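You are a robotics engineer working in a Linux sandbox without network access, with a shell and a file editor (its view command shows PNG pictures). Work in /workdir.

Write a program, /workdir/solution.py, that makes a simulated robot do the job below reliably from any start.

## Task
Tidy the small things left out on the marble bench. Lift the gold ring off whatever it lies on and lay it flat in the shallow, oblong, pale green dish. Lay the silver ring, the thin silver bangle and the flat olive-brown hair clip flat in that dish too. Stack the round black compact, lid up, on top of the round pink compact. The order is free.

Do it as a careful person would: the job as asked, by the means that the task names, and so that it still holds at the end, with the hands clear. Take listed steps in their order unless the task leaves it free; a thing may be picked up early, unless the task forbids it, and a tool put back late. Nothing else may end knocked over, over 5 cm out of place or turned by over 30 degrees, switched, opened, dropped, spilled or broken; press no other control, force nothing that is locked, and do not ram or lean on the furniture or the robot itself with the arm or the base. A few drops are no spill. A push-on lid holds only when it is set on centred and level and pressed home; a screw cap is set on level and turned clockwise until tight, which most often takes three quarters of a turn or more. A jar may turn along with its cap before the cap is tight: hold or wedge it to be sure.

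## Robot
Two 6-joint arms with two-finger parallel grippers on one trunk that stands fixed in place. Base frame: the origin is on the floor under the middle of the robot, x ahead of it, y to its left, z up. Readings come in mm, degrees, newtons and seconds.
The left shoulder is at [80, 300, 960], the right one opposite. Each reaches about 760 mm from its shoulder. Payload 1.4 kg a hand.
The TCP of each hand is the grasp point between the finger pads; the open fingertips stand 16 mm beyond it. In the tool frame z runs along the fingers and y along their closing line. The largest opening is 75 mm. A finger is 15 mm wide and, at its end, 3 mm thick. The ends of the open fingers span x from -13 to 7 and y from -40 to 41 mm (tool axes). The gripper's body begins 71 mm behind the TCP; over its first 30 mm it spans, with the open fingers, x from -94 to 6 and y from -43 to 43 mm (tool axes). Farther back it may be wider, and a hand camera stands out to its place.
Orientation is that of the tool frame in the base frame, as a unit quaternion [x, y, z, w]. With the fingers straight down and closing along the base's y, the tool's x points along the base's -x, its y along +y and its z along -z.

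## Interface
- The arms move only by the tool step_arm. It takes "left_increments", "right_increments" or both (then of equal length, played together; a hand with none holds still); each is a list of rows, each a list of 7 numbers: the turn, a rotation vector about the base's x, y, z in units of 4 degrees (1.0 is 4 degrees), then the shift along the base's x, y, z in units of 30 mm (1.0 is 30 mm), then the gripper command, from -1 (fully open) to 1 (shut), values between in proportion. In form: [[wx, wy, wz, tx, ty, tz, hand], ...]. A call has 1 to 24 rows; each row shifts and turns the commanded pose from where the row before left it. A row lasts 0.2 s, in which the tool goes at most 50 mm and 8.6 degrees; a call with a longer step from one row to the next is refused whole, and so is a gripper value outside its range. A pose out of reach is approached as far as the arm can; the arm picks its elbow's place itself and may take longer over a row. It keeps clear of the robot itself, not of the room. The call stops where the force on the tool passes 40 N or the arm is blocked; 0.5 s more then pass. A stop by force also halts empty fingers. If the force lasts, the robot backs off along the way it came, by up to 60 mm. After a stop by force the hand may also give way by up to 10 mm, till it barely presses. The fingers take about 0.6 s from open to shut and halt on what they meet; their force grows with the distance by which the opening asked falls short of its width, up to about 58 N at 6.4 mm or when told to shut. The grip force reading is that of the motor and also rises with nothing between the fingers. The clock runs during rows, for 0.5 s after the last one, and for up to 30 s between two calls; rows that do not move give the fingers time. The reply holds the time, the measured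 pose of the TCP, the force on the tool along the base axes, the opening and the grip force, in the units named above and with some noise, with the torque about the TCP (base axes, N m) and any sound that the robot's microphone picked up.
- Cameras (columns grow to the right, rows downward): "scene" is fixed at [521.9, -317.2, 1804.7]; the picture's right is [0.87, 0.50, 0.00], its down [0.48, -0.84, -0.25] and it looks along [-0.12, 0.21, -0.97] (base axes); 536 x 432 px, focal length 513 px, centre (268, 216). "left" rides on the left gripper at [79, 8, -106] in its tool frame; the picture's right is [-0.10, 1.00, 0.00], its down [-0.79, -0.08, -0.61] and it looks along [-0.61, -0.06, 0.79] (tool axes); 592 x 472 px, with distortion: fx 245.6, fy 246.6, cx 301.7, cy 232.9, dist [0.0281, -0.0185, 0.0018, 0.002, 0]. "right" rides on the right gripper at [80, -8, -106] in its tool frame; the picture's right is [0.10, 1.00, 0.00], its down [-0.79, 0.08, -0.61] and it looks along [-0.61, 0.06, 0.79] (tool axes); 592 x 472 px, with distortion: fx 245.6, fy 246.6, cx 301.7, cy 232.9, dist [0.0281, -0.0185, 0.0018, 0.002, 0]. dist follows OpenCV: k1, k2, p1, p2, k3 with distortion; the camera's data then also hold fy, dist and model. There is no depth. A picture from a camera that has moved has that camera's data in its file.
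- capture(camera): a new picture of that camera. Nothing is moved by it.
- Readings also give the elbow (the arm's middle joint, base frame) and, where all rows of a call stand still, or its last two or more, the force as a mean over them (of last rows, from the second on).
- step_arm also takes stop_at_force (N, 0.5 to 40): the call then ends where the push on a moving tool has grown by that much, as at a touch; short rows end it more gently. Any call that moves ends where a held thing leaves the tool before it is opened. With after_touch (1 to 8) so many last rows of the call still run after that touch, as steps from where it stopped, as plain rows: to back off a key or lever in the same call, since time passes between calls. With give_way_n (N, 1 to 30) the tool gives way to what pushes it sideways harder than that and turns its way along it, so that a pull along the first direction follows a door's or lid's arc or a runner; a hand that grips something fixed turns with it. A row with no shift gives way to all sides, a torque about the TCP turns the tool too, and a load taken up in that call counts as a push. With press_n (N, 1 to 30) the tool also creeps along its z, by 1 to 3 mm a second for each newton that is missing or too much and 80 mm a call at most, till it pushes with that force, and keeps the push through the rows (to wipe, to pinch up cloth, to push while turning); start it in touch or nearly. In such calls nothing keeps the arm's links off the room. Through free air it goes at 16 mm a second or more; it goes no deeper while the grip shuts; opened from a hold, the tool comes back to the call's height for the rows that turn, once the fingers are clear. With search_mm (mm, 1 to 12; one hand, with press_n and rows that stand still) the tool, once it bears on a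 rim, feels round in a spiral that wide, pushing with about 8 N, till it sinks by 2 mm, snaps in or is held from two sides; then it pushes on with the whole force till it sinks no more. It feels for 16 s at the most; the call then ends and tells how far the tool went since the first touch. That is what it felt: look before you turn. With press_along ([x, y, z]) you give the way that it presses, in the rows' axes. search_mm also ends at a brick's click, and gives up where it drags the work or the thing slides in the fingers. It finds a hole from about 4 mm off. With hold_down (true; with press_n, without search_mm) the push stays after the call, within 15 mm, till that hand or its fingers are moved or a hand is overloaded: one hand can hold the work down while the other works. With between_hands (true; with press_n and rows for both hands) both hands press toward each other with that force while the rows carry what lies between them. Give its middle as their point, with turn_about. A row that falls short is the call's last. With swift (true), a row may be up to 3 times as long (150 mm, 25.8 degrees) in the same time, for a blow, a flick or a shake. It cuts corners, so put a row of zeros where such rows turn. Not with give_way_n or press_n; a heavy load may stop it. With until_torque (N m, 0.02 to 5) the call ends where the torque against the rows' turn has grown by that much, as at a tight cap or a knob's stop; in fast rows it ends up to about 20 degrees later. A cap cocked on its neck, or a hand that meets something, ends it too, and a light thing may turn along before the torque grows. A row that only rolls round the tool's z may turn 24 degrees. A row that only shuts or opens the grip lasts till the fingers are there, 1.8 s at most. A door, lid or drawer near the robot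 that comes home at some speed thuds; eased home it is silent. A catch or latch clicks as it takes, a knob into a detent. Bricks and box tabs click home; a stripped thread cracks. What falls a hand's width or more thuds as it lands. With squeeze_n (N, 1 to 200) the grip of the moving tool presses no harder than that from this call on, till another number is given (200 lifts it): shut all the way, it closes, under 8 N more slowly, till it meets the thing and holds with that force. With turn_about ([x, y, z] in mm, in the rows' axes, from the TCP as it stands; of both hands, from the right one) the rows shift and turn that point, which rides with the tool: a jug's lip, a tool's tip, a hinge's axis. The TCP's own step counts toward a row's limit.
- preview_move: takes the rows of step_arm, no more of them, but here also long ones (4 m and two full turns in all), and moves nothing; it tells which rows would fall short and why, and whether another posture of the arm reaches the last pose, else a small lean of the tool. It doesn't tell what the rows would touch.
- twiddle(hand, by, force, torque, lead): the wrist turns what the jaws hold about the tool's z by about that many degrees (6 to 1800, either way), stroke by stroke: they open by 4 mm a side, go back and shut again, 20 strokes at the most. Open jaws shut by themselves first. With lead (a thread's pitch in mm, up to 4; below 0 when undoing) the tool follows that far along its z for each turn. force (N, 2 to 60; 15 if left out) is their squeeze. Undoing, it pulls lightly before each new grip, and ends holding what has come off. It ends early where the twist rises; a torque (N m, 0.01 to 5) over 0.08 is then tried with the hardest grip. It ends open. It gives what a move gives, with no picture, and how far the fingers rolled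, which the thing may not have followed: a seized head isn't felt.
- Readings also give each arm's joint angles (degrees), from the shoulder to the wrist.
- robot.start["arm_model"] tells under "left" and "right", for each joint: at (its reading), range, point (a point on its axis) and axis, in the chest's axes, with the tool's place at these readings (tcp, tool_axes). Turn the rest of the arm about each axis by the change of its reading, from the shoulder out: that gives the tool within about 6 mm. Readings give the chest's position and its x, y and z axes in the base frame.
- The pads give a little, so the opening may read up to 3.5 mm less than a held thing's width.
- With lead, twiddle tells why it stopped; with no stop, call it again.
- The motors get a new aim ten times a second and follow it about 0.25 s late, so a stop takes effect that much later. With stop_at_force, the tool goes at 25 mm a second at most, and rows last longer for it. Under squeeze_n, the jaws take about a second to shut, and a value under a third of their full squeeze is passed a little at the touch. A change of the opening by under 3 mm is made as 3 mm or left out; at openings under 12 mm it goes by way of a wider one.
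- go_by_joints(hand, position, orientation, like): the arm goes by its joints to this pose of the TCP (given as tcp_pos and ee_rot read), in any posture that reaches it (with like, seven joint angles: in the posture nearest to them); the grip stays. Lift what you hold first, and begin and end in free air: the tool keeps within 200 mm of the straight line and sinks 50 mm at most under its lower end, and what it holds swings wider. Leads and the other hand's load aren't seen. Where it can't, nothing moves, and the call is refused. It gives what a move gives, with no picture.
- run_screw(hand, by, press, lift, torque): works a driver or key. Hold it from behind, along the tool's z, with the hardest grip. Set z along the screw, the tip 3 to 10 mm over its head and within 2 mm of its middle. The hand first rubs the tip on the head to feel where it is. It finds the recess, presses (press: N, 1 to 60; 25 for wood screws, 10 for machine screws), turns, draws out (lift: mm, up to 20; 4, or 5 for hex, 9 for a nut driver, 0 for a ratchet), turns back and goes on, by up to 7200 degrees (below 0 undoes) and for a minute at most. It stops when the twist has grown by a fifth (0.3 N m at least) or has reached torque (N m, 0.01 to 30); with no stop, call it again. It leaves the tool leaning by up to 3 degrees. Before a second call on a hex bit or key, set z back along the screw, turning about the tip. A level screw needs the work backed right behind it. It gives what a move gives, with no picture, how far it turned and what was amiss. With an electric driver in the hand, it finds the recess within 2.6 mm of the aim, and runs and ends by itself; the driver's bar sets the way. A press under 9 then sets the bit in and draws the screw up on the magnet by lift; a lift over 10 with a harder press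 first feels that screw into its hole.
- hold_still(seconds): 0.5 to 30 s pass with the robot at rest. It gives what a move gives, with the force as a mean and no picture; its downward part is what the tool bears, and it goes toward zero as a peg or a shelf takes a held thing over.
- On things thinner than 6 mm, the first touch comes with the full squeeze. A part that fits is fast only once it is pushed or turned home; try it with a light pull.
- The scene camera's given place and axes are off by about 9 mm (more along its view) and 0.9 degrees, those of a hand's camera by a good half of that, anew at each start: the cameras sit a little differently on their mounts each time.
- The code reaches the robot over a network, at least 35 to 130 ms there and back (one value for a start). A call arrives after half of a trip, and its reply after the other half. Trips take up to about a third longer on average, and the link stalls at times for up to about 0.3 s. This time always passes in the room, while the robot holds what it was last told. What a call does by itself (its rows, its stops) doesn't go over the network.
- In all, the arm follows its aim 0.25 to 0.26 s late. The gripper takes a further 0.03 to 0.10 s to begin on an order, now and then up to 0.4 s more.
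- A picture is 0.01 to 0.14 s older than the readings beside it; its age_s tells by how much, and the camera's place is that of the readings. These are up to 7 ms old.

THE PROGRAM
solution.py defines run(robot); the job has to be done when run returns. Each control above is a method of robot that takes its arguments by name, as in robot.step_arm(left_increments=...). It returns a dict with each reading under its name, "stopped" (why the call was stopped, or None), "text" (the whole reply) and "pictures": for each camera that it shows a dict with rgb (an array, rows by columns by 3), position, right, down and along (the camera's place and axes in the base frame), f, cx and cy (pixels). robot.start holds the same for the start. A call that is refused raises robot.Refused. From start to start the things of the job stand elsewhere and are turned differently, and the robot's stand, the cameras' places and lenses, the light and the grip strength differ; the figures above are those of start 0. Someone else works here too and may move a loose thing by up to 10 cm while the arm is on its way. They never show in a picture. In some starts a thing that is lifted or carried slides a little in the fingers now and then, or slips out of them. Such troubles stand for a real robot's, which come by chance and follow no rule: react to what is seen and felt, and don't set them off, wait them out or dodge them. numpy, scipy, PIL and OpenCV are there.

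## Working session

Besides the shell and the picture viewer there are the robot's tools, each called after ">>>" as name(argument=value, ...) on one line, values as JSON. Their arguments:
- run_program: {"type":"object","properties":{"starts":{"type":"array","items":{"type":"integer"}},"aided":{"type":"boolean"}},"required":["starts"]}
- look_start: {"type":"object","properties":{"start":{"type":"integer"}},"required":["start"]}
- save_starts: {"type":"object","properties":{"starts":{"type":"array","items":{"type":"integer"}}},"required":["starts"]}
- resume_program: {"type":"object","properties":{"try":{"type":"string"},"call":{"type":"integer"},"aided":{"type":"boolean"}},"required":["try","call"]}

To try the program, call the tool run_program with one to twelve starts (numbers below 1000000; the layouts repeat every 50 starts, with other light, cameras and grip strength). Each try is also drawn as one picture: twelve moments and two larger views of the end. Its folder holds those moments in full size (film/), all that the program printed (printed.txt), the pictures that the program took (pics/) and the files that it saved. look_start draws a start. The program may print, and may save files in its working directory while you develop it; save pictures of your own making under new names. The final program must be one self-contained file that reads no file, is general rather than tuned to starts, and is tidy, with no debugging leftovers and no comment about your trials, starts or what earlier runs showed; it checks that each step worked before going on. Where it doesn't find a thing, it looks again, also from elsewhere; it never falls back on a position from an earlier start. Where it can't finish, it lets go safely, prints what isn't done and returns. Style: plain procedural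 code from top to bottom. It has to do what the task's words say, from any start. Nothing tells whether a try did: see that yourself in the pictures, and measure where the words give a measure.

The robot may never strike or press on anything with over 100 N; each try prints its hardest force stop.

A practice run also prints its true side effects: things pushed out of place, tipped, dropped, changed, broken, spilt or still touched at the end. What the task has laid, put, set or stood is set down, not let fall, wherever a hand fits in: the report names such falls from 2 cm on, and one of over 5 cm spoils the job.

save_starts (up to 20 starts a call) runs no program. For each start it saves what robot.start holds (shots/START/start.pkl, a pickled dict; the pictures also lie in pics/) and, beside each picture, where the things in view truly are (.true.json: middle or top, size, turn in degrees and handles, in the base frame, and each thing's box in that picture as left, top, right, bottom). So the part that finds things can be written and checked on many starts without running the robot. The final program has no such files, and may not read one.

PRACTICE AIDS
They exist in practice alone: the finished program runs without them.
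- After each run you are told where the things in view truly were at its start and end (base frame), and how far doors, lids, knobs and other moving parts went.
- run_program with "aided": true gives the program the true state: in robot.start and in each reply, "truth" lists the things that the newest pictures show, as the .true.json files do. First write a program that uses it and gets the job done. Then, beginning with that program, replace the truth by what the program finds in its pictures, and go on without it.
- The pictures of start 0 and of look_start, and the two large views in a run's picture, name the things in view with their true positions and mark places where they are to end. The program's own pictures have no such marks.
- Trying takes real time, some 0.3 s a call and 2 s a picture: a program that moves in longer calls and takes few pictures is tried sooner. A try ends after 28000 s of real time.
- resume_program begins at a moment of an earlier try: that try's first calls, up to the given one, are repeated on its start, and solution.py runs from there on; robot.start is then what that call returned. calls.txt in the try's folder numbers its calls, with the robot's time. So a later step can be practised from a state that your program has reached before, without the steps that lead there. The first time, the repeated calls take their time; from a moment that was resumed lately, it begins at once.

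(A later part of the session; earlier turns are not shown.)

View /workdir/v/m.png

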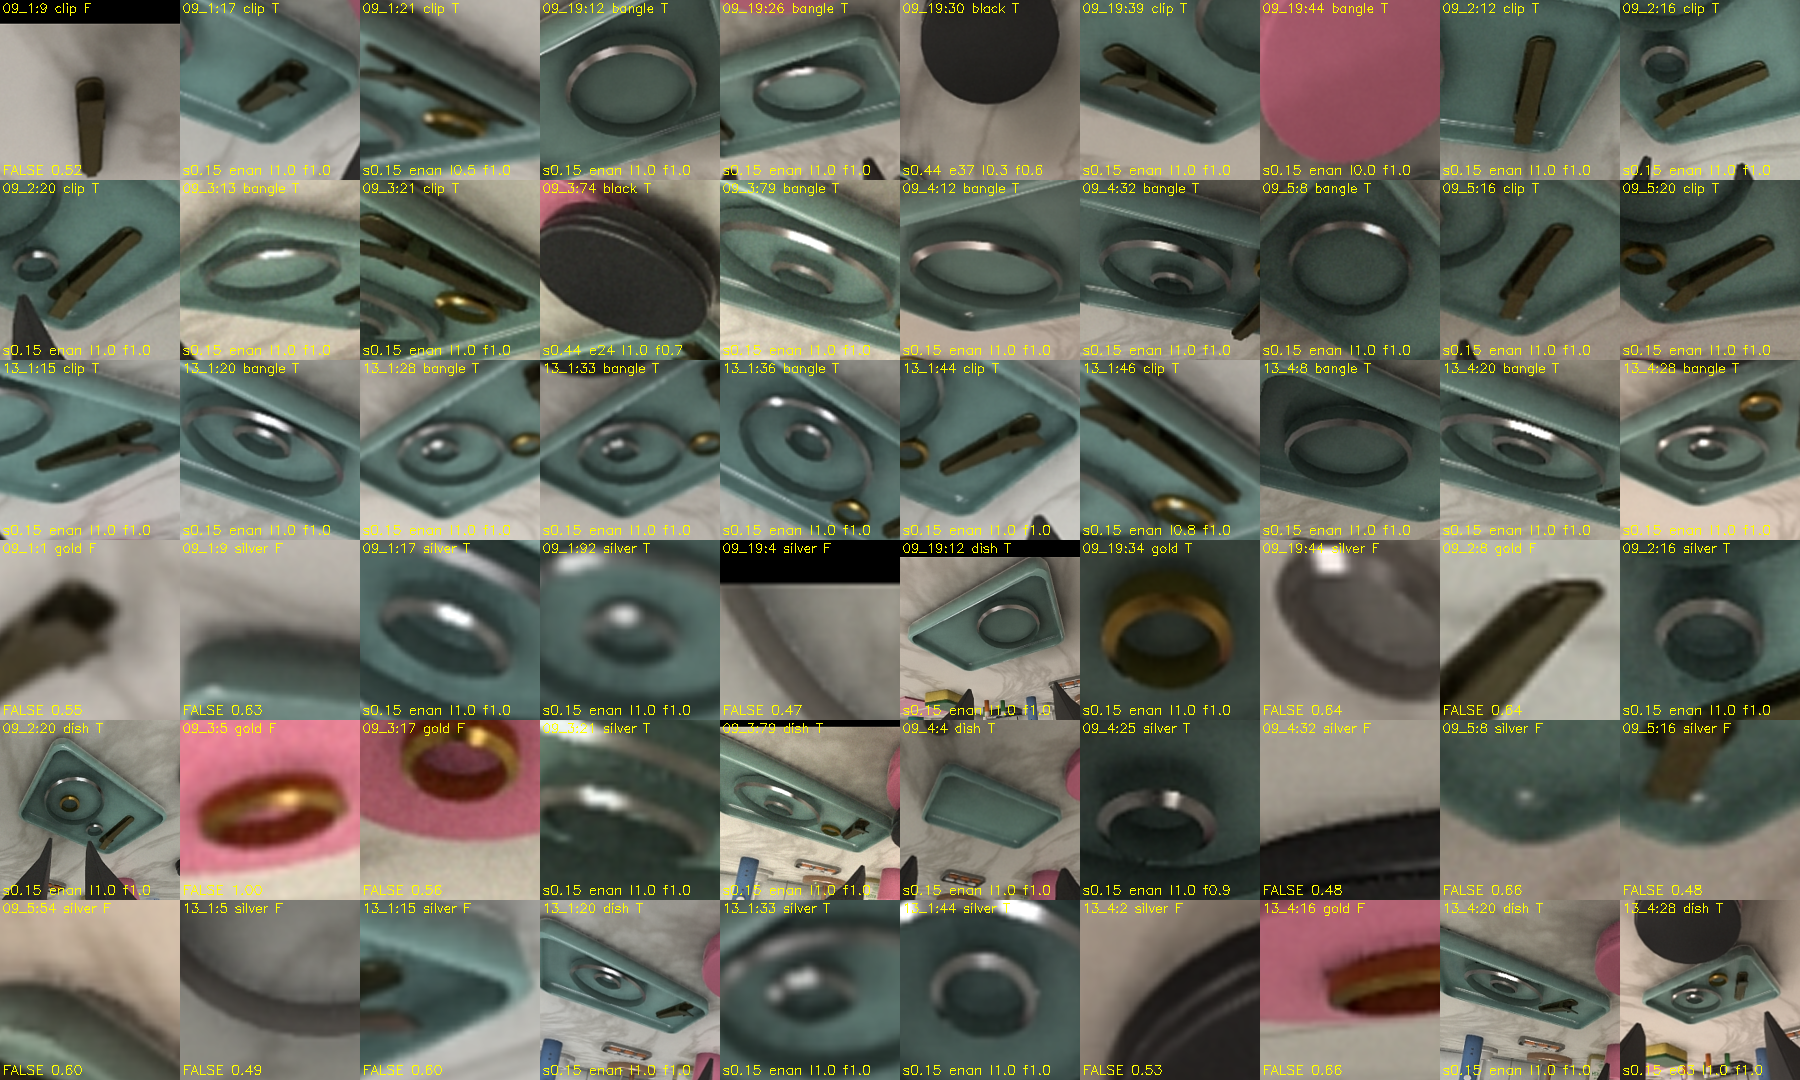

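```bash
cd /workdir; wc -l dev/core.py; sed -n 1,420p dev/core.py
```

```text
1331 dev/core.py
"""Tidy the marble bench: the rings, the bangle and the hair clip go into the green dish,
and the black compact goes onto the pink one.

The scene camera gives a map of the bench top. Each hand picture is matched to the marble's
veins on that map, which tells where the hand really is. All places are in the map's frame.
Lengths are in mm and angles in radians, unless a name or a comment says otherwise.
"""
from types import SimpleNamespace

import cv2
import numpy as np
from scipy.spatial.transform import Rotation

BENCH = 850.0           # height of the bench top
CELL = 1.5              # size of a map cell
FULL_OPENING = 75.0
CARRY = 34.0            # height over the bench at which things are carried
TRAVEL = 70.0           # height at which an empty hand travels
DISH_FLOOR = 4.0        # height of the dish's floor
DISH_ROOM = (65.0, 40.0)    # half sizes of the flat part of that floor
UP = np.array([0.0, 0.0, 1.0])
SIDES = {"left": 1, "right": -1}
JOBS = ("bangle", "clip", "silver", "gold", "black")

# half: half length and width; corner: corner radius; tall: height (at each end, for the clip);
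# side: corners of its side's profile, as inset and share of the height; wall: thickness, if it is hollow;
# mix: weights of lightness, redness and yellowness that make the thing stand out, by contrast.
COMPACT = dict(half=(35, 35), corner=35, tall=(18, 18), side=((1.3, 0), (0.5, 0.9), (2.8, 1)))
BAND = ((1.2, 0), (0.6, 0.45), (1.9, 1))
THINGS = {
    "dish": dict(label="green dish", half=(75, 50), corner=10, tall=(16, 16), side=((4, 0), (0.7, 0.5), (2, 1)),
                 wall=5, mix=(0, -1, 0), contrast=0.08),
    "pink": dict(COMPACT, label="pink compact", mix=(0, 1, 0), contrast=0.2),
    "black": dict(COMPACT, label="black compact", mix=(-1, 0, 0), contrast=0.5, squeeze=22),
    "clip": dict(label="hair clip", half=(30, 6.2), corner=3, tall=(2.5, 12.5), side=((0.8, 0), (0, 0.3), (2, 1)),
                 mix=(-0.35, 0, 1), contrast=0.22, squeeze=18),
    "bangle": dict(label="bangle", half=(33, 33), corner=33, tall=(9, 9), side=((-0.6, 0), (0.3, 0.5), (1.3, 1)),
                   wall=2.2, mix=(-1, 0, 0), contrast=0.12, squeeze=14),
    "gold": dict(label="gold ring", half=(11, 11), corner=11, tall=(6, 6), side=BAND,
                 mix=(-0.6, 0, 0.8), contrast=0.22, squeeze=18),
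    "silver": dict(label="silver ring", half=(11.5, 11.5), corner=11.5, tall=(7, 7), side=BAND,
                   mix=(-1, 0, 0), contrast=0.22, squeeze=18),
}

# How far friction keeps each joint behind its aim.
PLAY = np.radians([0.2, 0.7, 0.4, 0.3, 0.2, 0.2])

# Bends of the elbow, and how far it may turn in a row at each without shaking the hand (degrees).
ELBOW_PACE = ((20, 34, 46, 64), (1.0, 1.5, 3.5, 12.0))

# Sections of a finger: distance behind its tip along the tool's z, width, thickness.
FINGER = ((0, 10, 2.5), (13, 18, 5), (27, 28, 8.5), (68, 78, 40))


# ---------------------------------------------------------------- geometry

def turn(vector):
    return Rotation.from_rotvec(vector).as_matrix()


def turn_of(matrix):
    return Rotation.from_matrix(matrix).as_rotvec()


def dot(a, b):
    return (a * b).sum(-1)


def length(vector):
    return np.linalg.norm(vector, axis=-1)


def unit(vector):
    return vector / (length(vector)[..., None] + 1e-9)


def level(angle):
    """The level unit vector with this heading."""
    return np.stack([np.cos(angle), np.sin(angle), np.zeros(np.shape(angle))], -1)


def wrapped(angle):
    return (angle + np.pi) % (2 * np.pi) - np.pi


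def tool_axes(heading, lean):
    """Axes of a tool that closes along a level line and leans out along its heading."""
    side = level(heading + np.pi / 2)
    along = level(heading) * np.sin(lean) - UP * np.cos(lean)
    return np.stack([np.cross(side, along), side, along], -1)


def combinations(*values):
    return np.stack(np.meshgrid(*values, indexing="ij"), -1).reshape(-1, len(values))


def in_frame_of(pose, points):
    """Level coordinates of points along and across a pose (x, y, z, yaw)."""
    x, y = points[..., 0] - pose[0], points[..., 1] - pose[1]
    c, s = np.cos(pose[3]), np.sin(pose[3])
    return c * x + s * y, c * y - s * x


def outside(name, pose, points):
    """How far points lie outside a thing's outline, seen from above; negative within."""
    thing = THINGS[name]
    u, v = in_frame_of(pose, points)
    u = np.abs(u) - thing["half"][0] + thing["corner"]
    v = np.abs(v) - thing["half"][1] + thing["corner"]
    return np.hypot(np.maximum(u, 0), np.maximum(v, 0)) + np.minimum(np.maximum(u, v), 0) - thing["corner"]


def gap_to(name, pose, points):
    """Level distance from points to a thing, which for a hollow one is to its wall."""
    gap = outside(name, pose, points)
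    wall = THINGS[name].get("wall")
    return gap if wall is None else np.maximum(gap, -gap - wall)


def is_round(name):
    return THINGS[name]["corner"] == THINGS[name]["half"][0]


def outline(name, poses):
    """Points round a thing's foot, their outward normals and its height there, for each pose."""
    thing = THINGS[name]
    (a, b), r = thing["half"], thing["corner"]
    if is_round(name):
        normals = level(np.linspace(0, 2 * np.pi, 20 if r < 20 else 36, endpoint=False))
        points = r * normals
    else:
        points, normals = [], []
        for quarter in range(4):
            out, on = level(quarter * np.pi / 2), level((quarter + 1) * np.pi / 2)
            far, wide = (a, b) if quarter % 2 == 0 else (b, a)
            count = max(2, round(10 * wide / a))
            for share in (2 * np.arange(count) + 1) / count - 1:
                points.append(out * far + on * share * (wide - r))
                normals.append(out)
            points.append(out * (far - r) + on * (wide - r) + unit(out + on) * r)
            normals.append(unit(out + on))
        points, normals = np.array(points), np.array(normals)
    spin = turn(poses[:, 3:] * UP).transpose(0, 2, 1)
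    return poses[:, None, :3] + points @ spin, normals @ spin, np.interp(points[:, 0], (-a, a), thing["tall"])


def finger_section(back, opening, side):
    """Corners of a finger's section, in the tool's axes from the middle between the tips."""
    wide, thick = (np.interp(back, *np.array(FINGER).T[[0, k]]) for k in (1, 2))
    return [(x, side * (opening / 2 + y), -back) for x in (0, -wide) for y in (0, thick)]


# ---------------------------------------------------------------- the arms

def describe_arm(start, hand):
    model, chest = start["arm_model"][hand], np.array(start["chest position"])
    point, roll = np.array(model["point"]) + chest, np.array(model["axis"][6])
    wrist = point[6] + roll * dot(point[5] - point[6], roll)
    tcp, axes = np.array(model["tcp"]) + chest, np.array(model["tool_axes"]).T
    read_tcp, read_axes = read_pose(start, hand)
    camera = view_of(start["pictures"][hand])
    arm = SimpleNamespace(
        name=hand, base=np.array([*point[0, :2], point[1, 2]]), offset=length(point[1, :2] - point[0, :2]),
        upper=length(point[3] - point[1]), fore=length(point[4] - point[3]), neck=length(wrist - point[4]),
        wrist=(wrist - tcp) @ axes, camera_place=(camera.place - read_tcp) @ read_axes,
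        camera_axes=read_axes.T @ camera.axes, aim=read_tcp, lead=np.zeros(6), opening=FULL_OPENING,
        sightings=[], errors=np.zeros(len(ERROR_SIZES)), parked=False, calibrated=False)
    arm.tips = np.array([5.0, 0.0, 16.0]) - arm.camera_place
    arm.flex_limit = posture(arm, tcp, axes).angles[3] + np.radians(model["range"][4][1] - model["at"][4])
    return arm


def read_pose(readings, hand):
    return np.array(readings[hand + "_tcp_pos"]), Rotation.from_quat(readings[hand + "_ee_rot"]).as_matrix()


def posture(arm, tcp, axes):
    """The joints' angles, axes and places and the reach to spare, for poses of the tool."""
    wrist, along = tcp + axes @ arm.wrist, axes[..., 2]
    out = unit((wrist - arm.base) * [1, 1, 0])
    side = np.cross(UP, out)
    neck = unit(along - side * dot(along, side)[..., None])
    shoulder, knuckle, across = arm.base + out * arm.offset, wrist - neck * arm.neck, np.cross(neck, side)
    spare = arm.upper + arm.fore - length(knuckle - shoulder)
    span = arm.upper + arm.fore - np.maximum(spare, 6)
    bend = np.arccos(np.clip((span ** 2 - arm.upper ** 2 - arm.fore ** 2) / (2 * arm.upper * arm.fore), -1, 1))
    rise = (np.arctan2((knuckle - shoulder)[..., 2], dot(knuckle - shoulder, out))
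            + np.arctan2(arm.fore * np.sin(bend), arm.upper + arm.fore * np.cos(bend)))
    elbow = shoulder + arm.upper * (out * np.cos(rise)[..., None] + UP * np.sin(rise)[..., None])
    angles = [np.arctan2(out[..., 1], out[..., 0]), rise, bend,
              rise - bend - np.arctan2(neck[..., 2], dot(neck, out)), np.arcsin(dot(along, side)),
              np.arctan2(dot(axes[..., 1], across), -dot(axes[..., 0], across))]
    return SimpleNamespace(
        angles=np.stack(angles, -1), spare=spare, out=out,
        joints=[(UP + 0 * out, arm.base), (side, shoulder), (side, elbow), (side, knuckle),
                (across, wrist), (along, wrist)],
        levers=[dot(wrist - shoulder, out) / 400, dot(wrist - elbow, out) / 250])


def poses_at(arm, angles):
    """The tool's places and axes at rows of joint angles."""
    swing, rise, bend, flex, yaw, roll = angles.T[..., None]
    out = level(swing[:, 0])
    side = np.cross(UP, out)
    upper, fore, neck = (out * np.cos(slope) + UP * np.sin(slope) for slope in (rise, rise - bend, rise - bend - flex))
    wrist = arm.base + arm.offset * out + arm.upper * upper + arm.fore * fore + arm.neck * neck
    along, across = neck * np.cos(yaw) + side * np.sin(yaw), np.cross(neck, side)
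    closing = np.cross(across, along) * np.cos(roll) + across * np.sin(roll)
    axes = np.stack([np.cross(closing, along), closing, along], -1)
    return wrist - axes @ arm.wrist, axes


def strain(arm, tcp, axes):
    """A cost for poses near the end of the arm's reach; infinite beyond it."""
    pose = posture(arm, tcp, axes)
    usable = (pose.spare > 8) & (pose.angles[..., 3] < arm.flex_limit - 0.05) & (np.abs(pose.angles[..., 5]) < 1.9)
    return np.where(usable, np.interp(pose.spare, (8, 13, 20, 30, 50), (24, 13, 6, 2, 0)), np.inf)


# Expected sizes of what sets the true hand apart from its readings: six joint offsets, two sags,
# the camera mount's shift and turn, and the map's shift, turn and scale.
ERROR_SIZES = np.array([0.035] * 6 + [0.012] * 2 + [6.0] * 3 + [0.01] * 3 + [20.0, 20.0, 0.017, 0.013])


def error_effects(arm, tcp, axes):
    """The shift and turn of the hand camera for a unit of each of those errors."""
    camera, pose = tcp + axes @ arm.camera_place, posture(arm, tcp, axes)
    none, from_middle = 0 * camera, camera - [500, 0, BENCH]
    effects = [(np.cross(axis, camera - point), axis) for axis, point in pose.joints]
    effects += [tuple(part * lever[..., None] for part in effects[k + 1]) for k, lever in enumerate(pose.levers)]
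    effects += [(axes[..., k], none) for k in range(3)] + [(none, axes[..., k]) for k in range(3)]
    effects += [(none + [1, 0, 0], none), (none + [0, 1, 0], none),
                (np.cross(UP, from_middle), none + UP), (from_middle, none)]
    return np.stack([np.concatenate(effect, -1) for effect in effects], -1)


def spread(shift, degrees):
    return np.diag([shift ** 2] * 3 + [np.radians(degrees) ** 2] * 3)


def fit_errors(arm, tcp, axes):
    """Fit the arm's errors to its sightings, trusting those near this pose most; give the covariance."""
    normal, weighted = np.diag(ERROR_SIZES ** -2.0), np.zeros(len(ERROR_SIZES))
    for seen in arm.sightings:
        away = length(seen.tcp - tcp) / 100 + length(turn_of(seen.axes @ axes.T)) / 0.5
        weight = seen.effects.T @ np.linalg.inv(seen.covariance + spread(0.3 + away, 0.1 + 0.2 * away))
        normal, weighted = normal + weight @ seen.effects, weighted + weight @ seen.error
    covariance = np.linalg.inv(normal)
    arm.errors = covariance @ weighted
    return covariance


def as_true(arm, tcp, axes):
    """Where the middle between the fingertips really is, and the true axes, at these readings."""
    error = error_effects(arm, tcp, axes) @ arm.errors
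    true_axes = turn(error[..., 3:]) @ axes
    return tcp + axes @ arm.camera_place + error[..., :3] + true_axes @ arm.tips * (1 + arm.errors[-1]), true_axes


def as_read(arm, tips, true_axes):
    """The readings at which the fingertips really have this pose."""
    tcp, axes = tips - true_axes @ (arm.camera_place + arm.tips), true_axes
    for _ in range(3):
        got, got_axes = as_true(arm, tcp, axes)
        tcp, axes = tcp + tips - got, true_axes @ np.swapaxes(got_axes, -1, -2) @ axes
    return tcp, axes


# ---------------------------------------------------------------- pictures

def blur(image, sigma):
    return cv2.GaussianBlur(image, (0, 0), sigma, borderType=cv2.BORDER_REPLICATE)


def disc(radius):
    return cv2.getStructuringElement(cv2.MORPH_ELLIPSE, (2 * radius + 1, 2 * radius + 1))


def view_of(picture):
    """A picture as lightness, redness and yellowness (all logarithmic), with its camera."""
    u, _, v = np.linalg.svd(np.array([picture["right"], picture["down"], picture["along"]], float).T)
    rgb = np.asarray(picture["rgb"], np.float32)
    red, green, blue = cv2.split(np.log(blur(rgb, 0.6) + 4))
    return SimpleNamespace(
        grey=rgb.mean(2), tones=np.dstack([(red + green + blue) / 3, red - green, (red + green) / 2 - blue]),
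        free=np.ones(rgb.shape[:2], np.float32), place=np.array(picture["position"], float), axes=u @ v,
        focal=np.array([picture["f"], picture.get("fy", picture["f"])], float),
        centre=np.array([picture["cx"], picture["cy"]]) - 0.5,
        lens=np.array(picture.get("dist", np.zeros(5)), float), close=False)


def pixels_of(view, local):
    """Pixels of points that are given in the camera's own axes."""
    depth = np.maximum(local[..., 2], 1e-3)
    x, y = np.clip(local[..., 0] / depth, -2, 2), np.clip(local[..., 1] / depth, -2, 2)
    k1, k2, p1, p2 = view.lens[:4]
    r2 = np.minimum(x * x + y * y, 3)
    gain = 1 + r2 * (k1 + r2 * k2)
    pixels = np.stack([x * gain + 2 * p1 * x * y + p2 * (r2 + 2 * x * x),
                       y * gain + 2 * p2 * x * y + p1 * (r2 + 2 * y * y)], -1) * view.focal + view.centre
    return np.where(local[..., 2:] > 1, pixels, -1000.0)


def project(view, points):
    return pixels_of(view, (points - view.place) @ view.axes)


def sample(image, pixels):
    """The image's values at any array of pixels; zero outside it."""
    count = pixels.size // 2
    rows = np.zeros((count // 512 + 1, 512, 2), np.float32)
    rows.reshape(-1, 2)[:count] = pixels.reshape(-1, 2)
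    values = cv2.remap(image, rows, None, cv2.INTER_LINEAR)
    return values.reshape(-1, *image.shape[2:])[:count].reshape(*pixels.shape[:-1], *image.shape[2:])


def balance(view, points):
    """Make the view's tones relative to the marble, which most of these points lie on."""
    pixels = project(view, points)
    tones = sample(view.tones, pixels)[sample(view.free, pixels) > 0.99]
    tones = tones[np.hypot(tones[:, 1] - 0.03, tones[:, 2] - 0.07) < 0.22]
    if len(tones) < 30:
        tones = view.tones[view.free > 0][::23]
    view.tones = view.tones - np.median(tones[tones[:, 0] > np.percentile(tones[:, 0], 80) - 0.3], 0)


def colours(tones):
    light, red, yellow = np.moveaxis(tones, -1, 0)
    return dict(
        marble=(np.abs(red) < 0.08) & (yellow > -0.09) & (yellow < 0.17) & (light > -0.65),
        shade=(np.abs(red) < 0.12) & (yellow > -0.09) & (yellow < 0.17) & (light > -1.05),
        dish=(red < -0.08) & (red > -0.4) & (yellow < 0.03) & (light > -1.4),
        pink=(red > 0.12) & (yellow < 0.2) & (light > -1.4),
        black=(light < -0.5) & (red > -0.2) & (red < 0.3) & (yellow < 0.1),
        clip=(yellow > 0.15) & (red > -0.2) & (red < 0.24) & (light < 0.05),
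        gold=(yellow > 0.1) & (red > -0.2),
        silver=(red < 0.12) & (red > -0.33) & (yellow < 0.12) & (yellow > -0.2) & (light > -1.8))


def mask_gripper(view, arm, opening):
    hidden = np.zeros(view.grey.shape, np.uint8)
    for side in (-1, 1):
        for near, far in zip(FINGER, FINGER[1:]):
            corners = finger_section(near[0], opening, side) + finger_section(far[0], opening, side)
            pixels = pixels_of(view, (arm.tips + corners) @ arm.camera_axes)
            cv2.fillConvexPoly(hidden, cv2.convexHull(pixels.round().astype(np.int32)), 1)
    hidden[int(pixels[:, 1].min() + 0.4 * np.ptp(pixels[:, 1])):] = 1
    view.free = 1 - cv2.dilate(hidden, disc(3 if arm.calibrated else 20)).astype(np.float32)


def measure_fingertips(arm, views, opening):
    """The vector from the camera to the middle between the open fingertips, or None.
    The brightest of several pictures is taken at each pixel, so the fingers stand out."""
    view = views[0]
    grey = np.max([blur(v.grey, 0.6) / np.percentile(v.grey[:260], 75) for v in views], 0)
    matrix = np.array([[view.focal[0], 0, view.centre[0]], [0, view.focal[1], view.centre[1]], [0, 0, 1]])
    rows, targets = [], []
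    for side in (-1, 1):
        offset = np.array([0, side * (opening / 2 + 1), 0])
        left, top = (pixels_of(view, (arm.tips + offset) @ arm.camera_axes) - [50, 55]).astype(int)
        box = cv2.resize(grey[top:top + 120, left:left + 100], None, fx=4, fy=4, interpolation=cv2.INTER_CUBIC)
        dark = box < (np.percentile(box, 4) + np.median(box[:160])) / 2
        _, labels = cv2.connectedComponents(cv2.morphologyEx(dark.astype(np.uint8), cv2.MORPH_OPEN, disc(3)))
        finger = labels == 1 + np.bincount(labels[-1], minlength=2)[1:].argmax()
        ys, xs = np.nonzero(finger)
        if len(ys) < 500 or ys.min() < 20:
            return None
        x, y = int(xs[ys < ys.min() + 6].mean()), ys.min()
        around = box[y - 16:y + 50, max(x - 24, 0):x + 24]
        edge = (np.percentile(around, 8) + np.median(around[:10])) / 2
        ys, xs = np.nonzero((cv2.dilate(finger.astype(np.uint8), disc(5)) > 0) & (box < edge))
        y = np.sort(ys)[8]
        tip = np.array([left, top]) + (np.array([xs[ys < y + 10].mean(), y]) + 0.5) / 4 - 0.5
        ray = arm.camera_axes @ unit(np.append(cv2.undistortPoints(tip[None, None], matrix, view.lens), 1))
        rows.append(np.eye(3) - np.outer(ray, ray))
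        targets.append(-rows[-1] @ offset)
    rows, targets = np.vstack(rows), np.concatenate(targets)
    tips = np.linalg.lstsq(rows, targets, rcond=None)[0]
    return tips if length(rows @ tips - targets) < 1.3 and length(tips - arm.tips) < 25 else None


# ---------------------------------------------------------------- the map, and matching to it

def make_map(view):
    """The scene picture laid onto the bench top, with the bare marble and the bench's front edge."""
    xs, ys = np.arange(220, 950, CELL), np.arange(-620, 620, CELL)
    points = combinations(xs, ys, [BENCH]).reshape(len(xs), len(ys), 3)
    balance(view, points[(points[..., 0] > 480) & (np.abs(points[..., 1]) < 400)][::5])
    pixels = project(view, points)
    shown = cv2.erode((sample(view.free, pixels) > 0.99).astype(np.uint8), disc(2)) > 0
    tones = sample(view.tones, pixels)
    smooth = blur(tones, 1.2)
    marble = (shown & colours(smooth)["marble"] & (smooth[..., 0] > -0.45)).astype(np.uint8)
    _, labels, sizes, _ = cv2.connectedComponentsWithStats(cv2.morphologyEx(marble, cv2.MORPH_OPEN, disc(4)))
    marble = labels == 1 + sizes[1:, 4].argmax()
    first = marble.argmax(0)
    columns = np.nonzero((first > 6) & shown[np.maximum(first - 6, 0), np.arange(len(ys))])[0]
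    edge = [0.0, np.median(xs[first[columns]])]
    for band in (20, 8, 4):
        near = columns[np.abs(xs[first[columns]] - np.polyval(edge, ys[columns])) < band]
        edge = np.polyfit(ys[near], xs[first[near]], 1)
    inward = points[..., 0] - np.polyval(edge, points[..., 1])
    return SimpleNamespace(
        points=points, light=tones[..., 0].copy(), edge=edge, occupied=shown & ~marble & (inward > 8),
        bare=cv2.erode((marble & (inward > 0)).astype(np.uint8), disc(3)).astype(np.float32))


def from_edge(chart, points):
    return points[..., 0] - np.polyval(chart.edge, points[..., 1])


def on_map(chart, layer, points):
    cells = ((points[..., :2] - chart.points[0, 0, :2]) / CELL)[..., ::-1]
    return sample(layer, np.clip(cells, 0, np.array(layer.shape[::-1]) - 1)).astype(float)


def map_window(chart, view, stride):
    """The part of the map that a hand camera sees well."""
    reach = np.clip(2.2 * (view.place[2] - BENCH) + 50, 170, 360)
    middle = view.place[:2] + unit(view.axes[:2, 2]) * reach * 0.45 - chart.points[0, 0, :2]
```

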